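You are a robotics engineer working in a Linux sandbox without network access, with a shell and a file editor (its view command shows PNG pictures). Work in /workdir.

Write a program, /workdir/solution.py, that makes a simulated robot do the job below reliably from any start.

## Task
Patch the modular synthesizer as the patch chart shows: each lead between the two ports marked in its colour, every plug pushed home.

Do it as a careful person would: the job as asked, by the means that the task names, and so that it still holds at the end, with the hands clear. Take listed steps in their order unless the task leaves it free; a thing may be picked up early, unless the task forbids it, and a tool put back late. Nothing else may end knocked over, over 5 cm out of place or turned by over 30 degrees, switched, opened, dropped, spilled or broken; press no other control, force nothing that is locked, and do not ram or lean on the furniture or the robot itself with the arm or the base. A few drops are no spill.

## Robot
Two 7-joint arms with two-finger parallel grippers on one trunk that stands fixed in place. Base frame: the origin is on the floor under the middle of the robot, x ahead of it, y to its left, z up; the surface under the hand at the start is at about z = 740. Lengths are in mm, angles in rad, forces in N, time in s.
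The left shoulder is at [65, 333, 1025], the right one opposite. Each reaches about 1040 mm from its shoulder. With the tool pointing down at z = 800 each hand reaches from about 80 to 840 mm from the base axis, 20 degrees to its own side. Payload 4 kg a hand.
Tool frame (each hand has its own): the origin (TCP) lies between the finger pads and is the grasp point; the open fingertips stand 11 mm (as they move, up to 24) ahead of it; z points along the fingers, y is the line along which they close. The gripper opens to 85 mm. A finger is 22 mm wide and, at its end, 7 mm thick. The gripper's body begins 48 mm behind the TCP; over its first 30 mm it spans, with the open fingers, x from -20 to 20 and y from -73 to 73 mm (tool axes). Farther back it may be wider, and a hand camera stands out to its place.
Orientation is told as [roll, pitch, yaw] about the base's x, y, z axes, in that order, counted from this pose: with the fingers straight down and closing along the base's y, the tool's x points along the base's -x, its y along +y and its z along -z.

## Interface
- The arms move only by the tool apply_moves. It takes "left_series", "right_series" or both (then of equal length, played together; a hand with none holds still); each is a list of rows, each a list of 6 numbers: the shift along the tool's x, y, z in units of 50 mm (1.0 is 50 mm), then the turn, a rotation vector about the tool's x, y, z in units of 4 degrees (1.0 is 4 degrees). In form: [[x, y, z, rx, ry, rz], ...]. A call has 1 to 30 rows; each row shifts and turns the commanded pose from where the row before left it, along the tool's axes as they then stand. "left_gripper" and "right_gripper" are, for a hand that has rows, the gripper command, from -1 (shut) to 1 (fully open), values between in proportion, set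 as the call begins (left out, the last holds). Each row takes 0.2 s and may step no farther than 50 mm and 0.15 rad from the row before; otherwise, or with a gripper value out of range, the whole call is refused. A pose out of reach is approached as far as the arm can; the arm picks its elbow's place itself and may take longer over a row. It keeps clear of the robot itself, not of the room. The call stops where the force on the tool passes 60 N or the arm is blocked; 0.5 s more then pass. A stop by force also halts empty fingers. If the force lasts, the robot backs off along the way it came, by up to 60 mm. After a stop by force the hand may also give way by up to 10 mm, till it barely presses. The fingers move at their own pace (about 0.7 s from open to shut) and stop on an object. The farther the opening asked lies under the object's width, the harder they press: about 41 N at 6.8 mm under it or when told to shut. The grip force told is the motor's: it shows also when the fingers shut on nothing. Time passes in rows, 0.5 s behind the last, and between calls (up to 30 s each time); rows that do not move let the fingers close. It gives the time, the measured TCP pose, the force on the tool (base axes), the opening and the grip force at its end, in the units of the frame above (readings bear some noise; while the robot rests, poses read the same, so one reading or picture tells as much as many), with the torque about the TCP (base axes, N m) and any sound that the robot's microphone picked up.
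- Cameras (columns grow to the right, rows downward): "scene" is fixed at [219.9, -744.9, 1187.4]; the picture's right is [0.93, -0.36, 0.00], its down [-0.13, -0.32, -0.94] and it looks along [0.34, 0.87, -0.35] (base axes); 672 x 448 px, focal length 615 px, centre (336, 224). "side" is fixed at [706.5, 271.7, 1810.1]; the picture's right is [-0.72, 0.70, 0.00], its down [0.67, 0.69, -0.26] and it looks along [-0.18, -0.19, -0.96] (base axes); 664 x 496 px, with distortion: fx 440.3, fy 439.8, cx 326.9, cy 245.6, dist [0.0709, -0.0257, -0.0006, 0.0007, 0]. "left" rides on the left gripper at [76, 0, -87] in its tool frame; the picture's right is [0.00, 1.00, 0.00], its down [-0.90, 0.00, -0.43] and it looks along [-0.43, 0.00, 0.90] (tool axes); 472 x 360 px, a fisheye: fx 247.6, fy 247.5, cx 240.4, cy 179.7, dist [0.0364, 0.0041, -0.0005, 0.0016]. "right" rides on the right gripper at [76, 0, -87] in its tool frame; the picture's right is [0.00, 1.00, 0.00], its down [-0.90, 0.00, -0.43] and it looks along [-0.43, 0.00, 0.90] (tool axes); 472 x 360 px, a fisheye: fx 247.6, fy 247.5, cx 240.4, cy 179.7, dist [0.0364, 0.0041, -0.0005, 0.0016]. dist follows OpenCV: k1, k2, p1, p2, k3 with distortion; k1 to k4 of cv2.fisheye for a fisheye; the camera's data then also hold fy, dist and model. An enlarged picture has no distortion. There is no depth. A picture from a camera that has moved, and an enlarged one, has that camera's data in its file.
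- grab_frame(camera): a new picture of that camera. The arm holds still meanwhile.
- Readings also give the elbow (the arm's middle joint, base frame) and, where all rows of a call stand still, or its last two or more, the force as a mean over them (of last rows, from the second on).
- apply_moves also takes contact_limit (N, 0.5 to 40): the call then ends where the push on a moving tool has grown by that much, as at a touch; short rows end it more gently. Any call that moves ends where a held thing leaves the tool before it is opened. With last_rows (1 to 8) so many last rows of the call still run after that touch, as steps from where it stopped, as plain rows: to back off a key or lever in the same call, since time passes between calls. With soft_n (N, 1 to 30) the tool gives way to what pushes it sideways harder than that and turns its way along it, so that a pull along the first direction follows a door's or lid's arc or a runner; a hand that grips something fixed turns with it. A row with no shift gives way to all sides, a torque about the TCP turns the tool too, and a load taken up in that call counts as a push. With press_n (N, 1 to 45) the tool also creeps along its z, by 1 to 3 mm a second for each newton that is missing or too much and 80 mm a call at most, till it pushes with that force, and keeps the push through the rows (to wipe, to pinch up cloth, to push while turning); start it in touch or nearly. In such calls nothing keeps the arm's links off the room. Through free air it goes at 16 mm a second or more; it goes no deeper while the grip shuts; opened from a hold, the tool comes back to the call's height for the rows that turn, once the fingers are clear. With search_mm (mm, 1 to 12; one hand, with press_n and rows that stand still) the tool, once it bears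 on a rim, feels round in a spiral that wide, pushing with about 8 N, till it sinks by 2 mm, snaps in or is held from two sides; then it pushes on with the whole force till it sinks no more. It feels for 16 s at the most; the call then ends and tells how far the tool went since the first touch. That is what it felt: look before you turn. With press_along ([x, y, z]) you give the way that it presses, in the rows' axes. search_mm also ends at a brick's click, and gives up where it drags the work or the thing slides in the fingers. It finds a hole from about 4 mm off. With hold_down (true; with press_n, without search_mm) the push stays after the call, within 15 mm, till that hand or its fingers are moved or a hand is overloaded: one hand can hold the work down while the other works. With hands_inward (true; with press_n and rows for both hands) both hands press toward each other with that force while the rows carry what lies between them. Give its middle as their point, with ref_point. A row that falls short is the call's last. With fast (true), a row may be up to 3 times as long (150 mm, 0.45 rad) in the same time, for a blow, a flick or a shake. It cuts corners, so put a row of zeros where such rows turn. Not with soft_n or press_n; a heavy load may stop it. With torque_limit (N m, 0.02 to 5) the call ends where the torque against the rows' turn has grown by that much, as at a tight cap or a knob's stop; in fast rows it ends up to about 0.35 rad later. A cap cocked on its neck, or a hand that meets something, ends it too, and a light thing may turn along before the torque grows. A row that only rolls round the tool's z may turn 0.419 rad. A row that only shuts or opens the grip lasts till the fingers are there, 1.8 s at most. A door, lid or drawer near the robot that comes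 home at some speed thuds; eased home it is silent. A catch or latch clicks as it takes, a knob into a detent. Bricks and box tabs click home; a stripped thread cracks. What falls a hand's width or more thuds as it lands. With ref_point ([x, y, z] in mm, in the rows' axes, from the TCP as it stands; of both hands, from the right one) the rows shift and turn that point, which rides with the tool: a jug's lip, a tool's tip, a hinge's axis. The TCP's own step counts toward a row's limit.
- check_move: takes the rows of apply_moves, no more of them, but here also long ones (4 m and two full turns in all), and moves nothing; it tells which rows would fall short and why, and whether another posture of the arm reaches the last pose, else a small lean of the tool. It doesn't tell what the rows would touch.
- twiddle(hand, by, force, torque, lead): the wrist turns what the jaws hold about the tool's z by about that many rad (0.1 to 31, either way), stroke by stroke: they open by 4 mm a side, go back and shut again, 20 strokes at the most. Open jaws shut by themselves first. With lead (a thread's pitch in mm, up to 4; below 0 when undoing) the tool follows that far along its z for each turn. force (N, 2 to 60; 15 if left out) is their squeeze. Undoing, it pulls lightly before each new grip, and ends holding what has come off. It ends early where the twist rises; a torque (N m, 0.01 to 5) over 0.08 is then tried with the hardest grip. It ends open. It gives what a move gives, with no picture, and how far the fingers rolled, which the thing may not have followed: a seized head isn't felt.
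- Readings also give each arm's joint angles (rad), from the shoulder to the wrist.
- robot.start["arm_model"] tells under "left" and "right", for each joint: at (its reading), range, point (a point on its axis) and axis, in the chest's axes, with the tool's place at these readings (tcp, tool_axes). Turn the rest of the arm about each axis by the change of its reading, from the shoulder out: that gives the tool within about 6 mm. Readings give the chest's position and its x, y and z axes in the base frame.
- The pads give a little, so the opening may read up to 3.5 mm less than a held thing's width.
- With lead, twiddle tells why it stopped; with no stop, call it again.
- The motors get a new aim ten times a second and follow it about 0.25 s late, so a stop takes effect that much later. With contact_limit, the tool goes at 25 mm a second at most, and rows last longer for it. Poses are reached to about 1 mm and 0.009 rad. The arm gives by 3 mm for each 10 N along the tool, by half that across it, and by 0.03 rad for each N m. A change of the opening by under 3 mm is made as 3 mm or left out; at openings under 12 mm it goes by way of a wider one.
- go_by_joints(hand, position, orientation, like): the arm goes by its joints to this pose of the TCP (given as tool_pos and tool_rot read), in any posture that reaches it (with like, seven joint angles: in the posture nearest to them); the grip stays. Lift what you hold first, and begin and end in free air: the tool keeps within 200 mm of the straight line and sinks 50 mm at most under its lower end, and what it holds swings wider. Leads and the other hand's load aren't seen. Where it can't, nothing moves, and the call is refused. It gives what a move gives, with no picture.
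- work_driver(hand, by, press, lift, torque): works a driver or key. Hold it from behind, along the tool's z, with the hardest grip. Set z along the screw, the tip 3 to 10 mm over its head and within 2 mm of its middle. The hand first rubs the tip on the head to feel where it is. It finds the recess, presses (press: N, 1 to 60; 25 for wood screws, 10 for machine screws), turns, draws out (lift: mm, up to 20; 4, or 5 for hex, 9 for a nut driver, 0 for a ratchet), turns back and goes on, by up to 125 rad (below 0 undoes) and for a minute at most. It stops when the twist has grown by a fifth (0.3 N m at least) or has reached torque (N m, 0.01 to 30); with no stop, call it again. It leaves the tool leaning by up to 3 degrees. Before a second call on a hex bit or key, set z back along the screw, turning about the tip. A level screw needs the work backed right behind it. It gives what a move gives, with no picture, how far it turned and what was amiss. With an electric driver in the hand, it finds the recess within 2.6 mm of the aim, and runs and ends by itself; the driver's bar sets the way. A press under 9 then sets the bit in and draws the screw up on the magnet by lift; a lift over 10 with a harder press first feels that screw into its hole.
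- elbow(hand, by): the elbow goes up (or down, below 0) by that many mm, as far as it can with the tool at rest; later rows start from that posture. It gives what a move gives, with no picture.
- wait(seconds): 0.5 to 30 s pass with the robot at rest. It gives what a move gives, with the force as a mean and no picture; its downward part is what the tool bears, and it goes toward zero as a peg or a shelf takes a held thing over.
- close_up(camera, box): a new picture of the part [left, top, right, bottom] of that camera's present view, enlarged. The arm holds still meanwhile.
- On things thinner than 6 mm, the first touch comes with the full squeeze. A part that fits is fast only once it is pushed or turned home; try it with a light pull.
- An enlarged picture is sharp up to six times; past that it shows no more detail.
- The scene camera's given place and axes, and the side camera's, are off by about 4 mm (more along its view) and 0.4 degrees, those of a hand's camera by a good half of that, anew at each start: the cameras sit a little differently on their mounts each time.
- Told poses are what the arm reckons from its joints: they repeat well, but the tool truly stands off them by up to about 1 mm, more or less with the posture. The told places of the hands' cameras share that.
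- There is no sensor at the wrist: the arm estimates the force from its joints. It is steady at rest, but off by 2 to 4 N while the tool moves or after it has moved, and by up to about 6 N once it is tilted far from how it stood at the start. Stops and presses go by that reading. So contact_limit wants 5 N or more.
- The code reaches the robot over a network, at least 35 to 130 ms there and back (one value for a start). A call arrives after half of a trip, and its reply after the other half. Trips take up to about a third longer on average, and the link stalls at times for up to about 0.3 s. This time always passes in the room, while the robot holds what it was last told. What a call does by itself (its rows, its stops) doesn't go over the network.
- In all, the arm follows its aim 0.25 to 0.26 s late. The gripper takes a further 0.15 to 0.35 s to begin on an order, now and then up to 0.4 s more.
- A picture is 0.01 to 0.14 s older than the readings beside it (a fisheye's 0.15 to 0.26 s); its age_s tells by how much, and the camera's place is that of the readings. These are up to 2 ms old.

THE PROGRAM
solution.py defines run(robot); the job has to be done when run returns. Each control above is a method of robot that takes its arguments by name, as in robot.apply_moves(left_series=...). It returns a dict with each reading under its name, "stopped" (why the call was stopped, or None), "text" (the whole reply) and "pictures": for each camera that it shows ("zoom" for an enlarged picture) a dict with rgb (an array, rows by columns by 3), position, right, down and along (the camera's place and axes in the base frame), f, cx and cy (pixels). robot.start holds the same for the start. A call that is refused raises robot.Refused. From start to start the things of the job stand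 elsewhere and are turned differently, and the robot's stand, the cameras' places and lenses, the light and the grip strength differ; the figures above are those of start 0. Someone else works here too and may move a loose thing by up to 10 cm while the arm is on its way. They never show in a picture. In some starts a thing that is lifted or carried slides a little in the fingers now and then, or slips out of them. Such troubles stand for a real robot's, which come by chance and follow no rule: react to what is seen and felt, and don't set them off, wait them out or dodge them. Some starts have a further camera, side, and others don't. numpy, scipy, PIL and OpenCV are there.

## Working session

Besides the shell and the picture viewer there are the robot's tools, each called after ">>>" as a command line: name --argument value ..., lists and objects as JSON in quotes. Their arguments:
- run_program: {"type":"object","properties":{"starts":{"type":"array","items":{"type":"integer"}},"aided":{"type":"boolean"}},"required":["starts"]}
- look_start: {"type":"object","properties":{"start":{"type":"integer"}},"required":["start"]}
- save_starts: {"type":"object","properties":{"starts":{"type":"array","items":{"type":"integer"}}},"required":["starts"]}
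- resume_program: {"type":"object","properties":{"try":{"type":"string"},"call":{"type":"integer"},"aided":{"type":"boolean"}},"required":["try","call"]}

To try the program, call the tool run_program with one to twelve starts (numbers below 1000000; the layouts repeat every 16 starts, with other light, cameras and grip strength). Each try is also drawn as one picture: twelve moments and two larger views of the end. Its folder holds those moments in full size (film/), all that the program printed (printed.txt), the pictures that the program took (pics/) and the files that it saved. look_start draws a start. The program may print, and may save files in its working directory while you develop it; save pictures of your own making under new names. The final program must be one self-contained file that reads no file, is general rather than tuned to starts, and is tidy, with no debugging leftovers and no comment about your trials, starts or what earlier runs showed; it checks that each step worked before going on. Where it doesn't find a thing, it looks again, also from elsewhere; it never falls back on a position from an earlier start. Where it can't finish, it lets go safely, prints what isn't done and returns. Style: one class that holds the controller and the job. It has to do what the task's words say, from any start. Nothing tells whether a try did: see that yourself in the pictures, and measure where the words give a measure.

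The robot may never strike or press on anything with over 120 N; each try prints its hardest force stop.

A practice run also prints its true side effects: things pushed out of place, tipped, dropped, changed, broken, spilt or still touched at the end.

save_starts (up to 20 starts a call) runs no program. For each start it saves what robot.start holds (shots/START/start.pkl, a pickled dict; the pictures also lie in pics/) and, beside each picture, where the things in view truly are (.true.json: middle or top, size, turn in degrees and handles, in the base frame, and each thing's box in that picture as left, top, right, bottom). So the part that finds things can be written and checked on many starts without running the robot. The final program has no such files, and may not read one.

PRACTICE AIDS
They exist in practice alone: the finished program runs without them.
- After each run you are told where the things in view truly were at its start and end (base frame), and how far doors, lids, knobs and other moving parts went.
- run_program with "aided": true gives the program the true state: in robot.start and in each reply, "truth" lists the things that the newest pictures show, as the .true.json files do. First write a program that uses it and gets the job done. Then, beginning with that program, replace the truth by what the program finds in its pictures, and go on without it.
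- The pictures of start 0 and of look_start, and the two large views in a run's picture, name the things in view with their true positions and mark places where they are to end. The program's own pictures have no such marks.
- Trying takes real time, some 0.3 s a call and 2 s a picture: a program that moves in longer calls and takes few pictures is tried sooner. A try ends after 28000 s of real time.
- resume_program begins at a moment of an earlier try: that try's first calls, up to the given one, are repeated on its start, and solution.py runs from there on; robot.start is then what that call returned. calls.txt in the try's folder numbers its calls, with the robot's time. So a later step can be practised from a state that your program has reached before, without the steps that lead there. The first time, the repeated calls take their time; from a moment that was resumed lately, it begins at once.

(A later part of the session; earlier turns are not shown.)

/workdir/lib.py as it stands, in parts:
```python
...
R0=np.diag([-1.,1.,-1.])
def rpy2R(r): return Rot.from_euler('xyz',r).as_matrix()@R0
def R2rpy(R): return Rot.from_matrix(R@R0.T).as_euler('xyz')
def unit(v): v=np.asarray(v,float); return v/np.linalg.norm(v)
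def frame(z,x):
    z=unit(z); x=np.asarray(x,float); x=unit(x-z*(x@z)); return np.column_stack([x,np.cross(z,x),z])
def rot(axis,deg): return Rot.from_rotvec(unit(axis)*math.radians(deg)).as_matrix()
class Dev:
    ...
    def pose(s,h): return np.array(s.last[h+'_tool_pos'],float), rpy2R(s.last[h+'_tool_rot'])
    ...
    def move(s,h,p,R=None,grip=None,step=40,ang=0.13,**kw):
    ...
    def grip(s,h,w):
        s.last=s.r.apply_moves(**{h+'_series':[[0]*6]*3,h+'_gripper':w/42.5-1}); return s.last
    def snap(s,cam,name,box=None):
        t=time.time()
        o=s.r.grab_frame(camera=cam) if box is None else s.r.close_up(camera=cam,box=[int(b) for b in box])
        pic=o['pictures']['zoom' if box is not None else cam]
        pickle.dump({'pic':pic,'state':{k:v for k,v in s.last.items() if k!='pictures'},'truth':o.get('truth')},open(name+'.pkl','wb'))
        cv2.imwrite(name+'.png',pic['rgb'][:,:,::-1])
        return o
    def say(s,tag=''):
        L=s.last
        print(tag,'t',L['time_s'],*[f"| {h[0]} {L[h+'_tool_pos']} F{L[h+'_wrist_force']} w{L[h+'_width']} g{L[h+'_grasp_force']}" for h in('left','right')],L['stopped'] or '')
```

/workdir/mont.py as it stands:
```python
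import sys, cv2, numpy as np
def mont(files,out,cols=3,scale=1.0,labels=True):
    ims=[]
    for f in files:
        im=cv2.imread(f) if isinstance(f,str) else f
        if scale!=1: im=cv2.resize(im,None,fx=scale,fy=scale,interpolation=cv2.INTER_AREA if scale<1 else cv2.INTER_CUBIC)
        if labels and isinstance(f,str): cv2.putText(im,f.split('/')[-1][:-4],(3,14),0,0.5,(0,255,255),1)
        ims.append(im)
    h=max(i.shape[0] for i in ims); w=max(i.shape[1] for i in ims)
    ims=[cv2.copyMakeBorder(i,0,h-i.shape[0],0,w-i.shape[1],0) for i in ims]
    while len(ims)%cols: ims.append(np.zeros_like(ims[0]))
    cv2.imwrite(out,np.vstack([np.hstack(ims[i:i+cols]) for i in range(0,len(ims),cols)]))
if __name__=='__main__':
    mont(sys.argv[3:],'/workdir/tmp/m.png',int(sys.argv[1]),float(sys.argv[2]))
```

View /workdir/tmp/m.png

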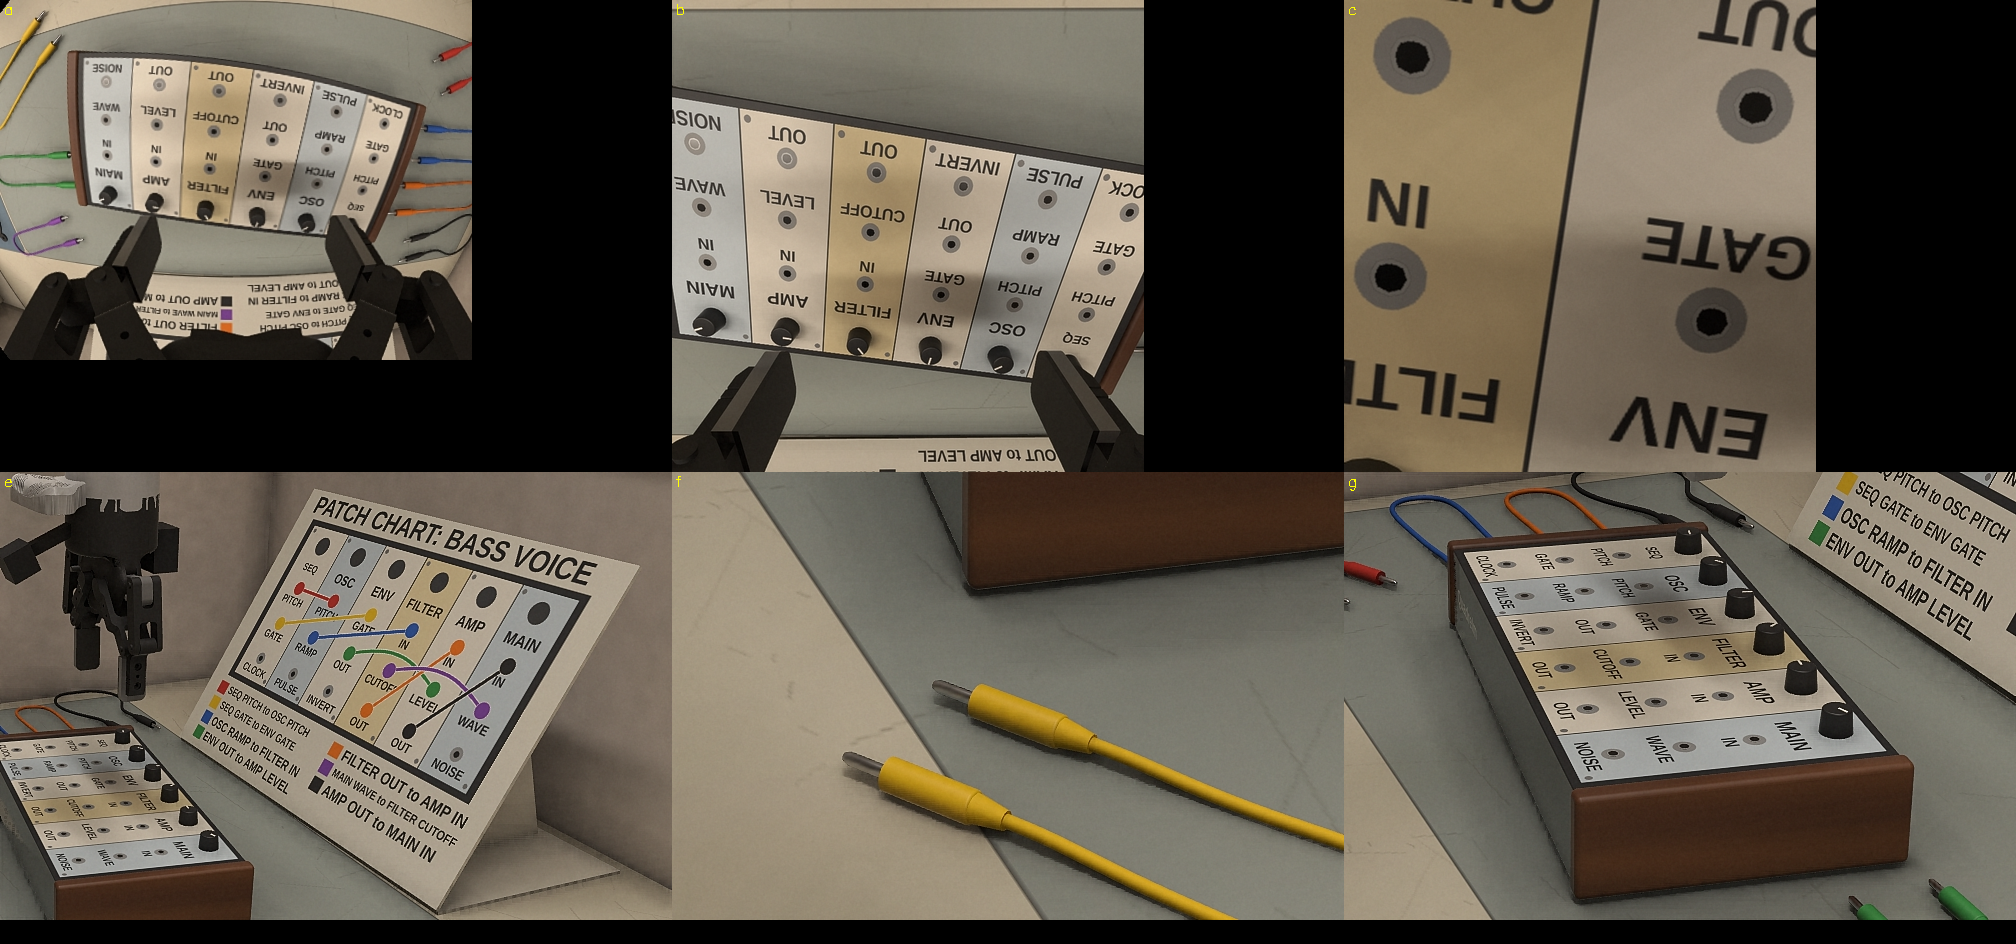

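```bash
cd /workdir; cat >> lib.py <<'EOF'
def project(pic,P):
    P=np.asarray(P,float); d=P-pic['position']
    x,y,z=d@pic['right'],d@pic['down'],d@pic['along']
    fy=pic.get('fy',pic['f'])
    if pic.get('model')=='fisheye':
        r=np.hypot(x,y)+1e-9; t=np.arctan2(r,z); k=pic['dist']; t2=t*t
        s=t*(1+t2*(k[0]+t2*(k[1]+t2*(k[2]+t2*k[3]))))/r; a,b=x*s,y*s
    else:
        a,b=x/z,y/z
        if pic.get('model')=='radial':
            k=pic['dist']; r2=a*a+b*b; g=1+r2*(k[0]+r2*(k[1]+r2*k[4]))
            a,b=a*g+2*k[2]*a*b+k[3]*(r2+2*a*a),b*g+k[2]*(r2+2*b*b)+2*k[3]*a*b
    return np.stack([pic['f']*a+pic['cx'],fy*b+pic['cy']],-1)
def rays(pic,uv):
    uv=np.asarray(uv,float); fy=pic.get('fy',pic['f'])
    a,b=(uv[...,0]-pic['cx'])/pic['f'],(uv[...,1]-pic['cy'])/fy
    if pic.get('model')=='fisheye':
        r=np.hypot(a,b)+1e-12; t=r.copy(); k=pic['dist']
        for _ in range(8):
            t2=t*t; t=r/(1+t2*(k[0]+t2*(k[1]+t2*(k[2]+t2*k[3]))))
        v=np.stack([np.sin(t)*a/r,np.sin(t)*b/r,np.cos(t)],-1)
    else: v=np.stack([a,b,np.ones_like(a)],-1)
    v=v@np.array([pic['right'],pic['down'],pic['along']])
    return v/np.linalg.norm(v,axis=-1,keepdims=True)
def warp(pic,o,ex,ey,w,h):
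    j,i=np.meshgrid(np.arange(w),np.arange(h))
    P=np.asarray(o,float)+j[...,None]*np.asarray(ex,float)+i[...,None]*np.asarray(ey,float)
    uv=project(pic,P).astype(np.float32)
    return cv2.remap(pic['rgb'],uv[...,0],uv[...,1],cv2.INTER_LINEAR)
def boxof(pic,pts,pad=0):
    uv=project(pic,pts); lo=uv.min(0)-pad; hi=uv.max(0)+pad; H,W=pic['rgb'].shape[:2]
    return [max(0,lo[0]),max(0,lo[1]),min(W,hi[0]),min(H,hi[1])]
EOF
cat > exp.py <<'EOF'
def run(robot):
    d=Dev(robot)
    d.move('left',[400,400,1050],R0)
    k=0
    for p,R in [([640,100,920],R0),([600,40,880],R0),([600,170,880],R0),([620,90,900],rot([0,0,1],40)@R0),([620,90,900],rot([0,0,1],-40)@R0),([560,90,880],rot([0,1,0],-30)@R0)]:
        d.move('right',p,R)
        o=d.snap('right',f's{k}')
        d.snap('right',f'z{k}',[110,40,370,300]); k+=1
    # the gripper from the side
    d.move('right',[450,-200,950],R0)
    sc=robot.start['pictures']['scene']
    a=sc['along'].copy(); a[2]=0
    Rz=rot([0,0,1],math.degrees(math.atan2(545,230))-90)
    for name,R,w in [('g0',Rz@R0,85),('g1',Rz@rot([0,0,1],90)@R0,85),('g2',Rz@rot([0,0,1],90)@R0,25),('g3',Rz@rot([0,0,1],90)@R0,0),('g4',Rz@R0,0)]:
        d.move('right',[450,-200,900],R); d.grip('right',w); d.say(name)
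        d.snap('scene',name,boxof(sc,[[450,-200,860],[450,-200,1130]],10)+np.array([-100,0,100,0]))
    for w in (20,15,12,10,20):
        d.grip('right',w); d.say(str(w))
EOF
cat lib.py exp.py > solution.py
```

```text
(no output)
```

>>> run_program --starts '[0]'

```text
start 0: the program ran to its end; ended at 42 s after 40 calls; force stops 0; side effects: none; picture: runs/004_start0/film.png
truly, at the start (base frame, mm): red lead middle [454.0, 420.0, 742.0]; red plug middle [481.0, 329.0, 744.0], turned 65.0 degrees; red plug middle [516.0, 348.0, 744.0], turned 172.0 degrees; yellow lead middle [516.0, -204.0, 742.0]; yellow plug middle [447.0, -138.0, 744.0], turned -171.0 degrees; yellow plug middle [480.0, -116.0, 744.0], turned 61.0 degrees; blue lead middle [588.0, 416.0, 742.0]; blue plug middle [570.0, 322.0, 744.0], turned 38.0 degrees; blue plug middle [610.0, 323.0, 744.0], turned 145.0 degrees; green lead middle [624.0, -214.0, 742.0]; green plug middle [604.0, -120.0, 744.0], turned 155.0 degrees; green plug middle [644.0, -120.0, 744.0], turned 27.0 degrees; orange lead middle [664.0, 402.0, 742.0]; orange plug middle [644.0, 309.0, 744.0], turned 43.0 degrees; orange plug middle [684.0, 309.0, 744.0], turned 136.0 degrees; purple lead middle [750.0, -247.0, 742.0]
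truly, at the end (base frame, mm): red lead middle [454.0, 420.0, 742.0]; red plug middle [481.0, 329.0, 744.0], turned 65.0 degrees; red plug middle [516.0, 348.0, 744.0], turned 172.0 degrees; yellow lead middle [516.0, -204.0, 742.0]; yellow plug middle [447.0, -138.0, 744.0], turned -171.0 degrees; yellow plug middle [480.0, -116.0, 744.0], turned 61.0 degrees; blue lead middle [588.0, 416.0, 742.0]; blue plug middle [570.0, 322.0, 744.0], turned 38.0 degrees; blue plug middle [610.0, 323.0, 744.0], turned 145.0 degrees; green lead middle [624.0, -214.0, 742.0]; green plug middle [604.0, -120.0, 744.0], turned 155.0 degrees; green plug middle [644.0, -120.0, 744.0], turned 27.0 degrees; orange lead middle [664.0, 402.0, 742.0]; orange plug middle [644.0, 309.0, 744.0], turned 43.0 degrees; orange plug middle [684.0, 309.0, 744.0], turned 136.0 degrees; purple lead middle [750.0, -247.0, 742.0]
MOVE right [640 100 920] -> [627.7  88.1 927.6] err 18.7 0.005 None
MOVE right [600 170 880] -> [598.8 143.7 879.9] err 26.3 0.004 None
g0 t 20.3 | l [400.2, 399.9, 1050.2] F[-0.4, -0.9, 1.6] w85.1 g0.1 | r [450.2, -199.9, 899.8] F[0.4, 0.7, 0.9] w85.1 g0.0 
g1 t 24.7 | l [400.2, 400.0, 1050.2] F[-0.1, -1.3, 1.3] w85.1 g0.1 | r [450.6, -199.8, 900.3] F[-1.5, 1.5, -1.0] w85.1 g0.0 
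g2 t 27.7 | l [400.2, 400.0, 1050.2] F[-0.1, -1.3, 1.3] w85.1 g0.1 | r [450.5, -199.8, 900.2] F[-1.6, 1.6, -1.1] w24.8 g0.0 
g3 t 30.1 | l [400.2, 400.0, 1050.2] F[0.0, -1.3, 1.2] w85.1 g0.1 | r [450.6, -199.8, 900.2] F[-1.5, 1.5, -1.1] w0.0 g33.0 
g4 t 34.5 | l [400.2, 399.9, 1050.2] F[-0.3, -1.0, 1.2] w85.1 g0.0 | r [450.7, -199.9, 899.5] F[-0.4, 2.8, -2.3] w0.0 g33.0 
20 t 36.1 | l [400.2, 399.9, 1050.2] F[-0.3, -1.1, 1.1] w85.1 g0.1 | r [450.7, -199.9, 899.5] F[-0.4, 2.8, -2.3] w20.0 g0.0 
15 t 37.5 | l [400.2, 399.9, 1050.2] F[-0.3, -1.0, 1.2] w85.1 g0.1 | r [450.7, -199.9, 899.5] F[-0.3, 2.7, -2.3] w14.8 g0.0 
12 t 38.6 | l [400.2, 399.9, 1050.2] F[-0.3, -1.0, 1.2] w85.1 g0.0 | r [450.7, -199.9, 899.5] F[-0.4, 2.8, -2.3] w11.8 g0.1 
10 t 40.3 | l [400.2, 399.9, 1050.2] F[-0.3, -1.1, 1.1] w85.1 g0.1 | r [450.7, -199.9, 899.5] F[-0.4, 2.8, -2.3] w9.6 g0.0 
20 t 41.8 | l [400.2, 399.9, 1050.2] F[-0.3, -1.1, 1.2] w85.1 g0.0 | r [450.7, -199.9, 899.5] F[-0.4, 2.8, -2.3] w19.6 g0.0
```

```bash
cd /workdir/runs/004_start0; python3 ../../mont.py 3 1 g0.png g1.png g2.png g3.png g4.png z3.png
```

```text
(no output)
```

View /workdir/tmp/m.png

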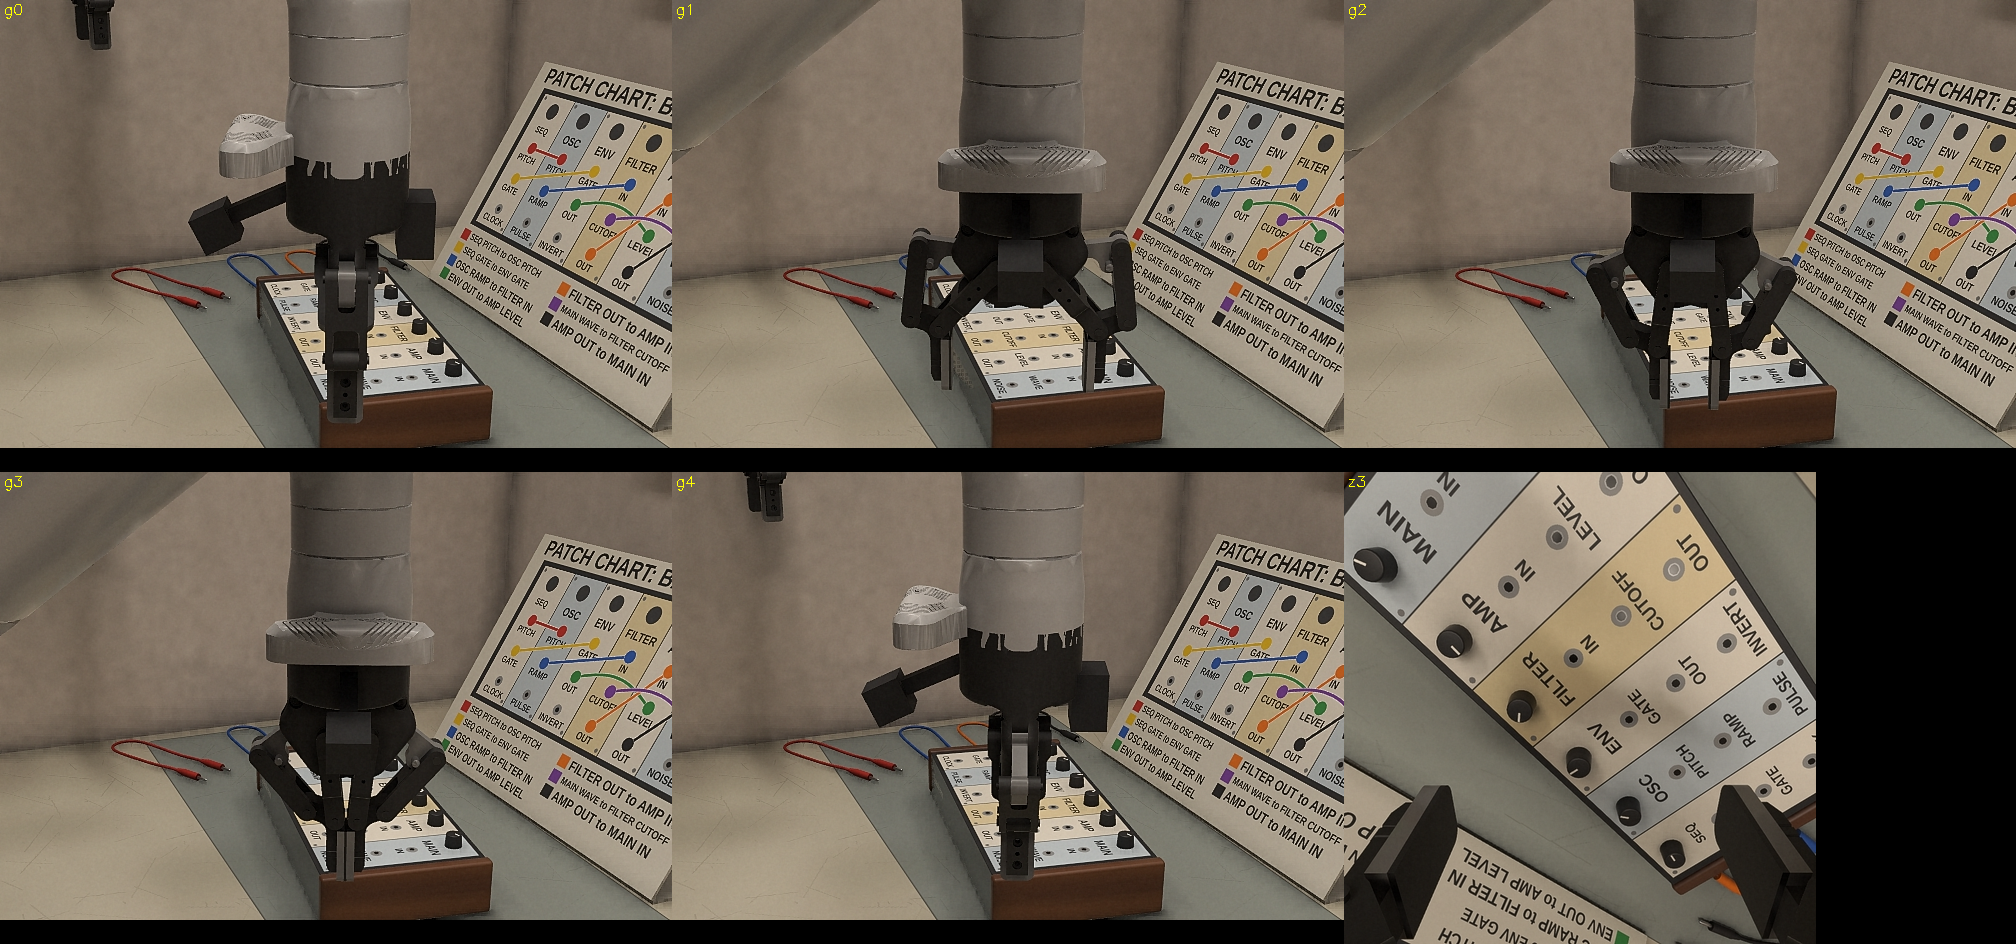

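```bash
cd /workdir; cat > tmp/t1.py <<'EOF'
import sys; sys.path.insert(0,'/workdir')
from lib import *; from mont import mont
D='runs/004_start0/'
ims=[]
for n,ax in (('g4',0),('g2',1)):
    o=pickle.load(open(D+n+'.pkl','rb')); p=np.array(o['state']['right_tool_pos']); R=rpy2R(o['state']['right_tool_rot'])
    s=2.5
    im=warp(o['pic'],p-R[:,ax]*110-R[:,2]*220,R[:,ax]/s,R[:,2]/s,int(220*s),int(260*s))[:,:,::-1].copy()
    im=(255*(im/255.)**0.6).astype(np.uint8)
    for v in range(-100,101,20): cv2.line(im,(int((v+110)*s),0),(int((v+110)*s),2000),(0,255,0) if v else (0,0,255),1); cv2.putText(im,str(v),(int((v+110)*s),12),0,0.4,(0,0,0))
    for v in range(-220,41,20): cv2.line(im,(0,int((v+220)*s)),(2000,int((v+220)*s)),(0,255,0) if v else (0,0,255),1); cv2.putText(im,str(v),(0,int((v+220)*s)),0,0.4,(0,0,0))
    ims.append(im)
o=pickle.load(open(D+'s0.pkl','rb'))
s=2
im=warp(o['pic'],[720,270,782],[0,-1/s,0],[-1/s,0,0],360*s,230*s)[:,:,::-1].copy(); ims.append(im)
mont(ims,'tmp/m.png',3)
EOF
python3 tmp/t1.py
```

```text
(no output)
```

View /workdir/tmp/m.png

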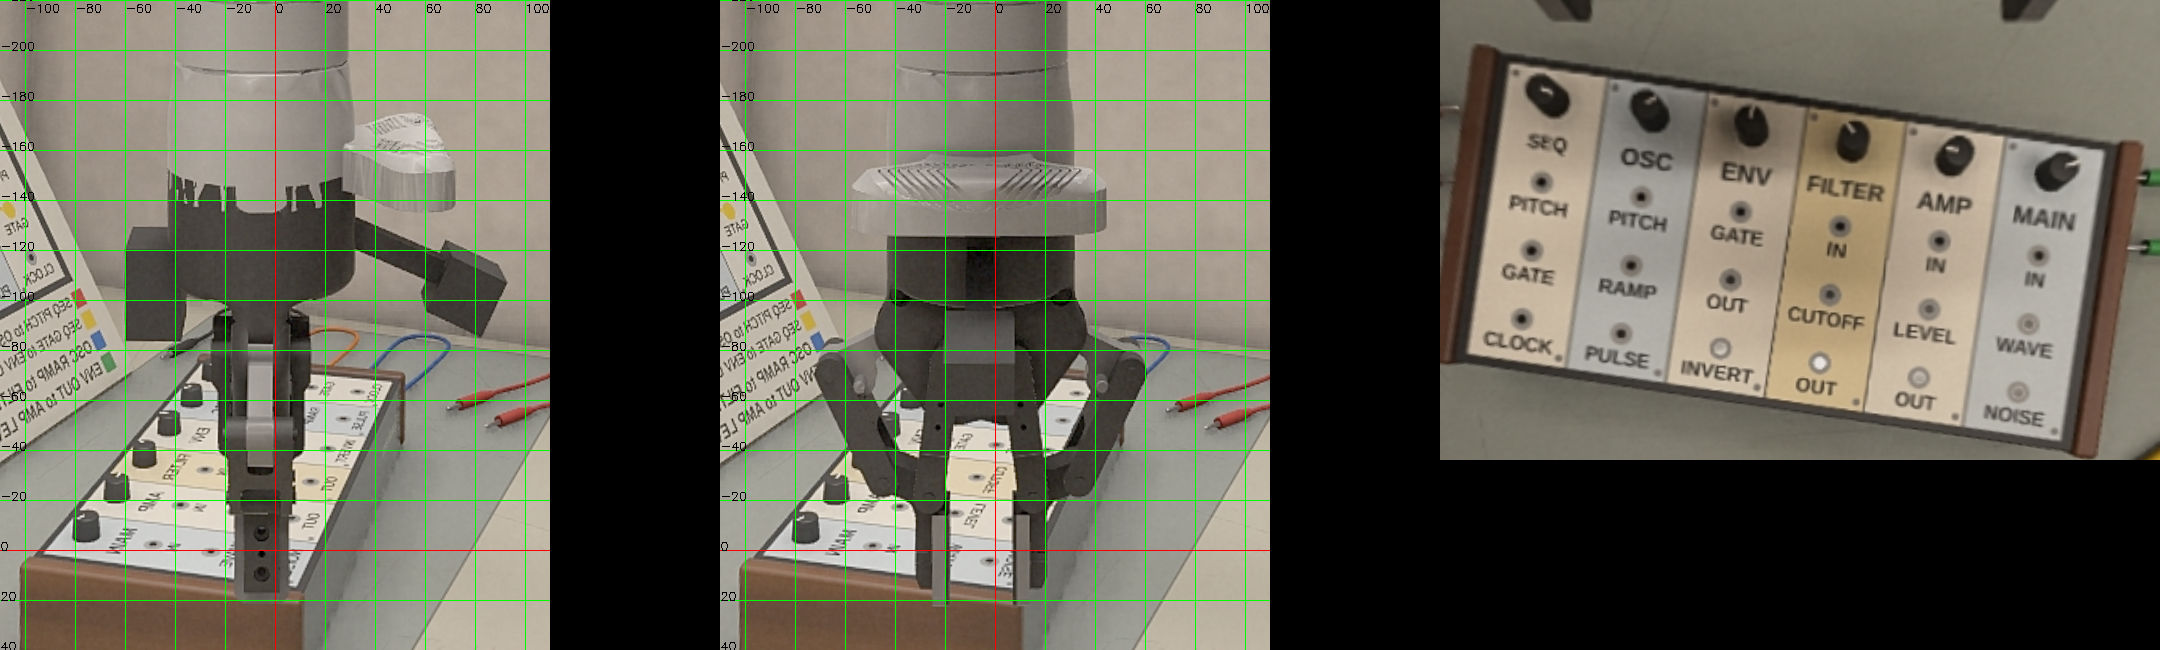

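```bash
cd /workdir; cat > tmp/t2.py <<'EOF'
import sys; sys.path.insert(0,'/workdir')
from lib import *; from mont import mont
from scipy.optimize import least_squares
D='runs/004_start0/'
def grid(q):
    x,y,z,a,sc,sr=q[:6]; e1=np.array([math.cos(a),math.sin(a),0]); e2=np.array([-math.sin(a),math.cos(a),0])
    return np.array([[x,y,z]+e1*(1-r)*sr+e2*(2.5-c)*sc for c in range(6) for r in range(3)])
q=np.array([720-140,270-170,782,-0.145,50,34.5])
s=5
yy,xx=np.mgrid[-40:41,-40:41]/s; rr=np.hypot(xx,yy)
K=((rr>5.6)&(rr<7.2))/((rr>5.6)&(rr<7.2)).sum()-((rr>3.6)&(rr<5.0))/((rr>3.6)&(rr<5.0)).sum()
pics=[pickle.load(open(D+f'{t}{k}.pkl','rb'))['pic'] for t in 'z' for k in range(6)]
for it in range(3):
    obs=[]; tiles=[]
    for k,pic in enumerate(pics):
        for j,P in enumerate(grid(q)):
            uv=project(pic,P)
            t=warp(pic,P+[-15,-15,0],[1/s,0,0],[0,1/s,0],151,151)
            tiles.append(t[:,:,::-1].copy())
            if not(25<uv[0]<447 and 25<uv[1]<350): continue
            g=np.log(t.mean(2)+5); r=cv2.filter2D(g,-1,K)[50:101,50:101]
            i0,j0=np.unravel_index(r.argmax(),r.shape)
            w=np.clip(r-0.85*r.max(),0,None); ii,jj=np.mgrid[:51,:51]; w*=np.hypot(ii-i0,jj-j0)<8
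            i0,j0=(w*ii).sum()/w.sum(),(w*jj).sum()/w.sum()
            cv2.circle(tiles[-1],(int(j0+50),int(i0+50)),26,(0,0,255),1)
            obs.append((k,j,project(pic,P+[(j0-25)/s,(i0-25)/s,0])))
    def res(q):
        G=grid(q); out=[]
        for k,j,uv in obs:
            p=dict(pics[k])
            if len(q)>6:
                A=np.array([p['right'],p['down'],p['along']]).T
                p['position']=p['position']+A@q[6:9]; A=A@Rot.from_rotvec(q[9:12]).as_matrix(); p['right'],p['down'],p['along']=A.T
            out+=list(project(p,G[j])-uv)
        if len(q)>6: out+=list(q[6:9]/2*0.3)+list(q[9:12]/0.004*0.3)
        return np.array(out)
    r=least_squares(res,q,loss='soft_l1'); q=r.x; print(q.round(3),np.median(abs(r.fun)),len(obs))
    r=least_squares(res,np.r_[q,np.zeros(6)],loss='soft_l1',x_scale=[1,1,1,.01,1,1,1,1,1,.01,.01,.01]); print(r.x.round(4),np.median(abs(r.fun)))
mont(tiles,'tmp/m.png',18,0.6)
EOF
python3 tmp/t2.py
```

```text
[ 5.75744e+02  1.00173e+02  7.87556e+02 -1.48000e-01  4.87750e+01
  3.36550e+01] 1.1273831347250933 80
[ 5.763539e+02  9.978270e+01  7.859725e+02 -1.627000e-01  4.814830e+01
  3.314410e+01  1.251600e+00 -7.143000e-01  4.673700e+00  2.500000e-03
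 -1.100000e-02  1.220000e-02] 0.5898477119631735
[ 5.75527e+02  1.00337e+02  7.88870e+02 -1.47000e-01  4.85350e+01
  3.35070e+01] 0.7952971794859849 79
[ 5.764522e+02  9.977040e+01  7.877022e+02 -1.601000e-01  4.790830e+01
  3.286790e+01  3.892000e-01  4.131000e-01  4.713900e+00  5.700000e-03
 -7.300000e-03  1.230000e-02] 0.543549466790955
[ 5.75499e+02  1.00402e+02  7.89054e+02 -1.47000e-01  4.85220e+01
  3.34700e+01] 0.7808028103212052 79
[ 5.764581e+02  9.976510e+01  7.879234e+02 -1.592000e-01  4.787530e+01
  3.282750e+01  3.496000e-01  6.107000e-01  4.849500e+00  6.600000e-03
 -7.000000e-03  1.150000e-02] 0.5065633851874907
```

View /workdir/tmp/m.png

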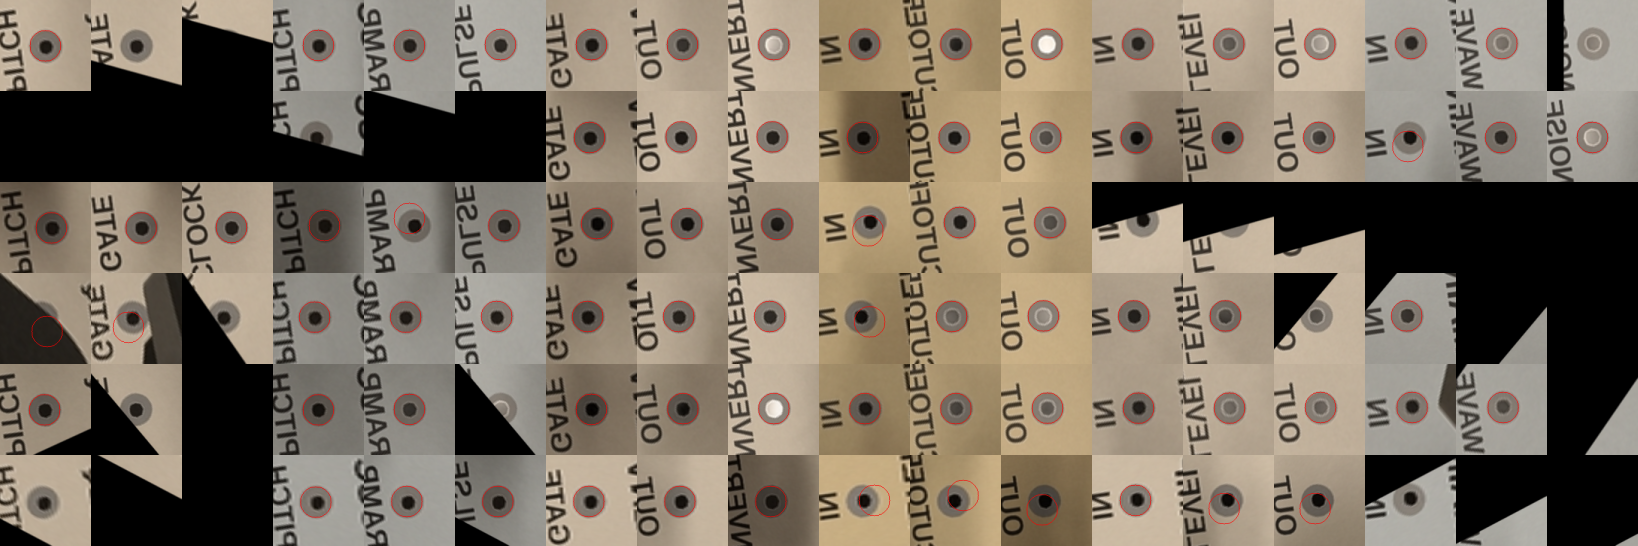

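```bash
cd /workdir; cat > exp.py <<'EOF'
Z=np.array([0,0,1.])
def tilted(dv,th,side):
    th=math.radians(th); dv=unit(dv)
    return frame(math.sin(th)*dv-math.cos(th)*Z, side*(math.cos(th)*dv+math.sin(th)*Z))
def run(robot):
    d=Dev(robot); sc=robot.start['pictures']['scene']
    c=np.array([447.,-138,744.5]); dv=unit([-0.545,0.838,0])
    th=40; R=tilted(dv,th,-1)
    # fingertip corner in the tool frame
    t=math.radians(th)
    corner=R@np.array([11,0,24.])
    print('corner',corner)
    tcp=np.array([c[0],c[1],740.5])+dv*0-corner
    d.move('right',tcp+[0,0,90],R,grip=25/42.5-1); d.say('above')
    o=d.snap('right','p0'); pic=o['pictures']['right']
    d.snap('right','p1',boxof(pic,[c+dv*35,c-dv*35],20))
    d.move('right',tcp+[0,0,12],R); d.say('near')
    d.move('right',tcp+[0,0,-6],R,contact_limit=6,step=2); d.say('touch'); print(d.last['text'])
    p,_=d.pose('right'); print('touch offset',p-tcp)
    d.snap('scene','p2',boxof(sc,[c+[-60,-40,-10],c+[100,0,150]],10))
    d.move('right',p+[0,0,2.5],R); d.say('up')
    d.grip('right',0); d.say('shut')
    d.snap('scene','p3',boxof(sc,[c+[-40,-20,-10],c+[40,0,40]],10))
    d.snap('right','p4')
    d.move('right',p+[0,0,60],R); d.say('lift')
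    d.snap('scene','p5',boxof(sc,[c+[-60,-40,-10],c+[140,0,150]],10))
    R2=rot(np.cross(Z,dv),90)@R
    print(R2.round(2))
    d.move('right',p+[0,0,100],R2); d.say('turned'); print(d.last['right_joint angles'])
    d.snap('scene','p6')
    d.snap('scene','p7',boxof(sc,[c+[-40,-20,70],c+[40,0,160]],10))
    d.snap('right','p8')
EOF
cat lib.py exp.py > solution.py
```

```text
(no output)
```

>>> run_program --starts '[0]' --aided true

```text
start 0: the program ran to its end; ended at 28 s after 18 calls; force stops 0; side effects: none; picture: runs/005_start0/film.png
truly, at the start (base frame, mm): red lead middle [454.0, 420.0, 742.0]; red plug middle [481.0, 329.0, 744.0], turned 65.0 degrees; red plug middle [516.0, 348.0, 744.0], turned 172.0 degrees; yellow lead middle [516.0, -204.0, 742.0]; yellow plug middle [447.0, -138.0, 744.0], turned -171.0 degrees; yellow plug middle [480.0, -116.0, 744.0], turned 61.0 degrees; blue lead middle [588.0, 416.0, 742.0]; blue plug middle [570.0, 322.0, 744.0], turned 38.0 degrees; blue plug middle [610.0, 323.0, 744.0], turned 145.0 degrees; green lead middle [624.0, -214.0, 742.0]; green plug middle [604.0, -120.0, 744.0], turned 155.0 degrees; green plug middle [644.0, -120.0, 744.0], turned 27.0 degrees; orange lead middle [664.0, 402.0, 742.0]; orange plug middle [644.0, 309.0, 744.0], turned 43.0 degrees; orange plug middle [684.0, 309.0, 744.0], turned 136.0 degrees; purple lead middle [750.0, -247.0, 742.0]
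truly, at the end (base frame, mm): red lead middle [454.0, 420.0, 742.0]; red plug middle [481.0, 329.0, 744.0], turned 65.0 degrees; red plug middle [516.0, 348.0, 744.0], turned 172.0 degrees; yellow lead middle [516.0, -204.0, 742.0]; yellow plug middle [447.0, -138.0, 744.0], turned -171.0 degrees; yellow plug middle [480.0, -116.0, 744.0], turned 61.0 degrees; blue lead middle [588.0, 416.0, 742.0]; blue plug middle [570.0, 322.0, 744.0], turned 38.0 degrees; blue plug middle [610.0, 323.0, 744.0], turned 145.0 degrees; green lead middle [624.0, -214.0, 742.0]; green plug middle [604.0, -120.0, 744.0], turned 155.0 degrees; green plug middle [644.0, -120.0, 744.0], turned 27.0 degrees; orange lead middle [664.0, 402.0, 742.0]; orange plug middle [644.0, 309.0, 744.0], turned 43.0 degrees; orange plug middle [684.0, 309.0, 744.0], turned 136.0 degrees; purple lead middle [750.0, -247.0, 742.0]
corner [ -3.81662073   5.86849206 -25.45573034]
MOVE right [ 451. -144.  856.] -> [ 450.2 -126.5  918.6] err 65.0 0.68 None
above t 3.9 | l [448.4, 307.4, 1068.3] F[0.3, -0.2, 0.5] w85.1 g0.1 | r [450.2, -126.5, 918.6] F[0.0, 2.1, -2.1] w25.2 g0.0 
MOVE right [ 451. -144.  778.] -> [ 448.7 -125.7  917.7] err 140.9 0.681 None
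near t 4.8 | l [448.5, 307.2, 1068.4] F[0.3, -0.2, 0.5] w85.1 g0.1 | r [448.7, -125.7, 917.7] F[0.5, 2.3, -2.4] w25.2 g0.0 
MOVE right [ 451. -144.  760.] -> [ 386.9 -124.1  860.8] err 121.0 0.548 None
touch t 22.5 | l [448.5, 307.2, 1068.4] F[0.3, -0.2, 0.5] w85.1 g0.0 | r [386.9, -124.1, 860.8] F[1.7, 3.0, -2.7] w25.2 g0.0 
time_s: 22.5
left_tool_pos: [448.5, 307.2, 1068.4]
left_tool_rot: [-0.002, -0.005, 0.002]
left_wrist_force: [0.3, -0.2, 0.5]
left_moment: [0.05, 0.16, -0.09]
left_width: 85.1
left_grasp_force: 0.0
left_joint angles: [1.004, 0.365, 1.337, 1.604, -0.361, 1.454, -2.784]
left_elbow: [152.2, 204.2, 1416.0]
right_tool_pos: [386.9, -124.1, 860.8]
right_tool_rot: [0.135, -0.545, 1.553]
right_wrist_force: [1.7, 3.0, -2.7]
right_moment: [-0.16, 0.17, 0.18]
right_width: 25.2
right_grasp_force: 0.0
right_joint angles: [-0.248, 2.005, -2.536, 2.072, 1.459, 2.049, 3.054]
right_elbow: [426.9, -440.0, 850.9]
right joints allow a turn about the tool's z of: [6.283, 0.0]
chest position: [-0.0, 0.1, 1024.9]
chest axes: [[1.0, 0.0, 0.0], [0.0, 1.0, 0.0], [0.0, 0.0, 1.0]]
touch offset [-63.91662073  19.76849206  94.84426966]
MOVE right [ 387. -124.  863.] -> [ 387.  -124.1  860.9] err 2.4 0.541 None
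up t 23.3 | l [448.5, 307.2, 1068.4] F[0.3, -0.2, 0.5] w85.1 g0.1 | r [387.0, -124.1, 860.9] F[1.3, 2.7, -2.7] w25.2 g0.1 
shut t 25.1 | l [448.5, 307.2, 1068.4] F[0.2, -0.2, 0.5] w85.1 g0.0 | r [386.5, -124.0, 860.9] F[1.4, 2.3, -2.8] w0.0 g31.2 
MOVE right [ 387. -124.  921.] -> [ 385.6 -123.6  862.3] err 58.5 0.541 None
lift t 26.0 | l [448.5, 307.2, 1068.4] F[0.3, -0.2, 0.5] w85.1 g0.1 | r [385.6, -123.6, 862.3] F[1.1, 2.1, -3.6] w0.0 g32.1 
[[ 0.35 -0.84  0.42]
 [-0.54 -0.55 -0.64]
 [ 0.77 -0.   -0.64]]
MOVE right [ 387. -124.  961.] -> [ 384.4 -123.6  911.5] err 49.4 0.762 None
turned t 28.0 | l [448.4, 307.4, 1068.3] F[0.0, -0.2, 1.0] w85.1 g0.0 | r [384.4, -123.6, 911.5] F[-0.6, 1.0, 0.2] w0.0 g31.6 
[-0.026, 1.375, -1.984, 1.89, 1.276, 2.051, 3.056]
```

```bash
cd /workdir; cat >> lib.py <<'EOF'
Z=np.array([0,0,1.])
def tilted(dv,th,side=-1):
    th=math.radians(th); dv=unit(dv)
    return frame(math.sin(th)*dv-math.cos(th)*Z, side*(math.cos(th)*dv+math.sin(th)*Z))
def axrot(a,t):
    K=np.array([[0,-a[2],a[1]],[a[2],0,-a[0]],[-a[1],a[0],0]]); return np.eye(3)+math.sin(t)*K+(1-math.cos(t))*K@K
class Arm:
    def __init__(s,start,h):
        m=start['arm_model'][h]; c=np.array(start['chest position'])
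        s.at=np.array(m['at']); s.lo,s.hi=np.array(m['range']).T; s.pt=np.array(m['point'])+c
        s.ax=np.array([unit(a) for a in m['axis']]); s.tcp=np.array(m['tcp'])+c; s.R=np.array(m['tool_axes']).T
    def fk(s,q):
        R=np.eye(3); t=np.zeros(3); P=[];A=[]
        for i in range(7):
            P.append(R@s.pt[i]+t); A.append(R@s.ax[i]); Q=axrot(s.ax[i],q[i]-s.at[i])
            t=R@(s.pt[i]-Q@s.pt[i])+t; R=R@Q
        return R@s.tcp+t,R@s.R,np.array(P),np.array(A)
    def ik(s,p,R,q0,pull=None,it=60):
        q=np.array(q0,float)
        for k in range(it):
            a,Q,P,A=s.fk(q); e=np.r_[(p-a)/300,Rot.from_matrix(R@Q.T).as_rotvec()]
            J=np.vstack([np.cross(A,a-P).T/300,A.T]); Ji=J.T@np.linalg.inv(J@J.T+1e-4*np.eye(6)); dq=Ji@e
            if pull is not None and k<it-8: dq+=(np.eye(7)-Ji@J)@(pull-q)*0.3
            dq*=min(1,0.4/(abs(dq).max()+1e-9)); q=np.clip(q+dq,s.lo+0.03,s.hi-0.03)
            if abs(dq).max()<1e-4: break
        return q,np.linalg.norm(e)
EOF
cat > tmp/t3.py <<'EOF'
import sys; sys.path.insert(0,'/workdir')
from lib import *
st=pickle.load(open('shots/0/start.pkl','rb'))
A={h:Arm(st,h) for h in('left','right')}
o=pickle.load(open('runs/005_start0/p8.pkl','rb'))['state']
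a,R,P,_=A['right'].fk(o['right_joint angles']); print(a,o['right_tool_pos'],R2rpy(R),o['right_tool_rot'],P[3],o['right_elbow'])
nat=np.array([0,0.5,0,1.5,0,1.0,0])
for h in A:
    a,R,P,_=A[h].fk(np.zeros(7)); print(h,a.round(),R.round(2),P.round())
    a,R,P,_=A[h].fk(nat); print(h,a.round(),R.round(2),P.round())
EOF
python3 tmp/t3.py
```

```text
[ 384.65268354 -123.76157721  911.26152523] [384.4, -123.6, 911.5] [-0.04832353  0.15812185  1.85522551] [-0.047, 0.157, 1.857] [ 471.12989696 -354.85446738 1112.44459673] [471.0, -355.0, 1113.0]
left [  60.  329. 2069.] [[-1. -0.  0.]
 [ 0. -1.  0.]
 [ 0.  0.  1.]] [[  60.  330.  897.]
 [  60.  335. 1025.]
 [  60.  342. 1235.]
 [  60.  336. 1446.]
 [  60.  329. 1654.]
 [  60.  329. 1760.]
 [  60.  329. 1927.]]
left [591. 329. 957.] [[ 0.99  0.    0.14]
 [ 0.   -1.    0.  ]
 [ 0.14 -0.   -0.99]] [[  60.  330.  897.]
 [  60.  335. 1025.]
 [ 161.  342. 1210.]
 [ 262.  336. 1394.]
 [ 451.  329. 1307.]
 [ 548.  329. 1263.]
 [ 571.  329. 1097.]]
right [  60. -329. 2070.] [[-1.  0.  0.]
 [-0. -1.  0.]
 [ 0.  0.  1.]] [[  60. -330.  897.]
 [  60. -335. 1025.]
 [  60. -342. 1235.]
 [  60. -335. 1446.]
 [  60. -329. 1654.]
 [  60. -329. 1760.]
 [  60. -329. 1928.]]
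right [ 591. -329.  957.] [[ 0.99  0.    0.14]
 [ 0.   -1.   -0.  ]
 [ 0.14  0.   -0.99]] [[  60. -330.  897.]
 [  60. -335. 1025.]
 [ 161. -342. 1210.]
 [ 262. -335. 1394.]
 [ 451. -329. 1307.]
 [ 548. -329. 1263.]
 [ 571. -329. 1098.]]
```

```bash
cd /workdir; cat >> lib.py <<'EOF'
def down(deg): return frame(-Z,[math.cos(math.radians(deg)),math.sin(math.radians(deg)),0])
NAT=np.array([0,0.5,0,1.5,0,1.0,0])
def gbj(d,h,p,R):
    A=Arm(d.r.start,h) if 'arm_model' in d.r.start else None
    q0=NAT.copy(); q0[0]=-math.atan2(p[1]-(330 if h=='left' else -330),p[0]-60)*(1 if h=='left' else -1)
    like=q0
    if A: like,e=A.ik(np.array(p,float),R,q0,NAT); print('ik',like.round(2),round(e,4))
    d.last=d.r.go_by_joints(hand=h,position=[float(x) for x in p],orientation=[float(x) for x in R2rpy(R)],like=[float(x) for x in like])
    d.cmd[h]=d.pose(h); print(d.last[h+'_joint angles'],d.last['stopped'])
EOF
cat > exp.py <<'EOF'
def run(robot):
    d=Dev(robot); sc=robot.start['pictures']['scene']
    c=np.array([447.,-138,744.5]); dv=unit([-0.545,0.838,0])
    R=frame(-Z,-dv)
    tcp=np.array([c[0],c[1],740.5+24])
    gbj(d,'right',tcp+[0,0,150],R); d.say()
    d.move('right',tcp+[0,0,70],R,grip=25/42.5-1); d.say('above')
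    o=d.snap('right','p0'); pic=o['pictures']['right']
    d.snap('right','p1',boxof(pic,[c+dv*35,c-dv*35],20))
    d.move('right',tcp+[0,0,8],R); d.say('near')
    d.move('right',tcp+[0,0,-6],R,contact_limit=6,step=2); d.say('touch'); print(d.last['text'][-300:])
    p,_=d.pose('right'); print('touch offset',p-tcp)
    d.move('right',p+[0,0,3],R); d.say('up')
    d.grip('right',0); d.say('shut')
    d.snap('scene','p3',boxof(sc,[c+[-40,-20,-10],c+[40,0,40]],10))
    d.snap('right','p4')
    d.move('right',p+[0,0,60],R); d.say('lift')
    d.snap('scene','p5',boxof(sc,[c+[-60,-40,-10],c+[140,0,150]],10))
    d.move('right',p+[0,0,200],R); d.say('lift')
    d.snap('scene','p6')
    d.move('right',[420,0,1100],R); d.say('lift')
    for k in range(4):
        o=d.snap('scene',f'q{k}'); print([(t['name'],t['centre'],t.get('tilt')) for t in o['truth'] if 'yellow' in t['name']])
        d.last=robot.wait(seconds=0.5+k)
EOF
cat lib.py exp.py > solution.py
```

```text
(no output)
```

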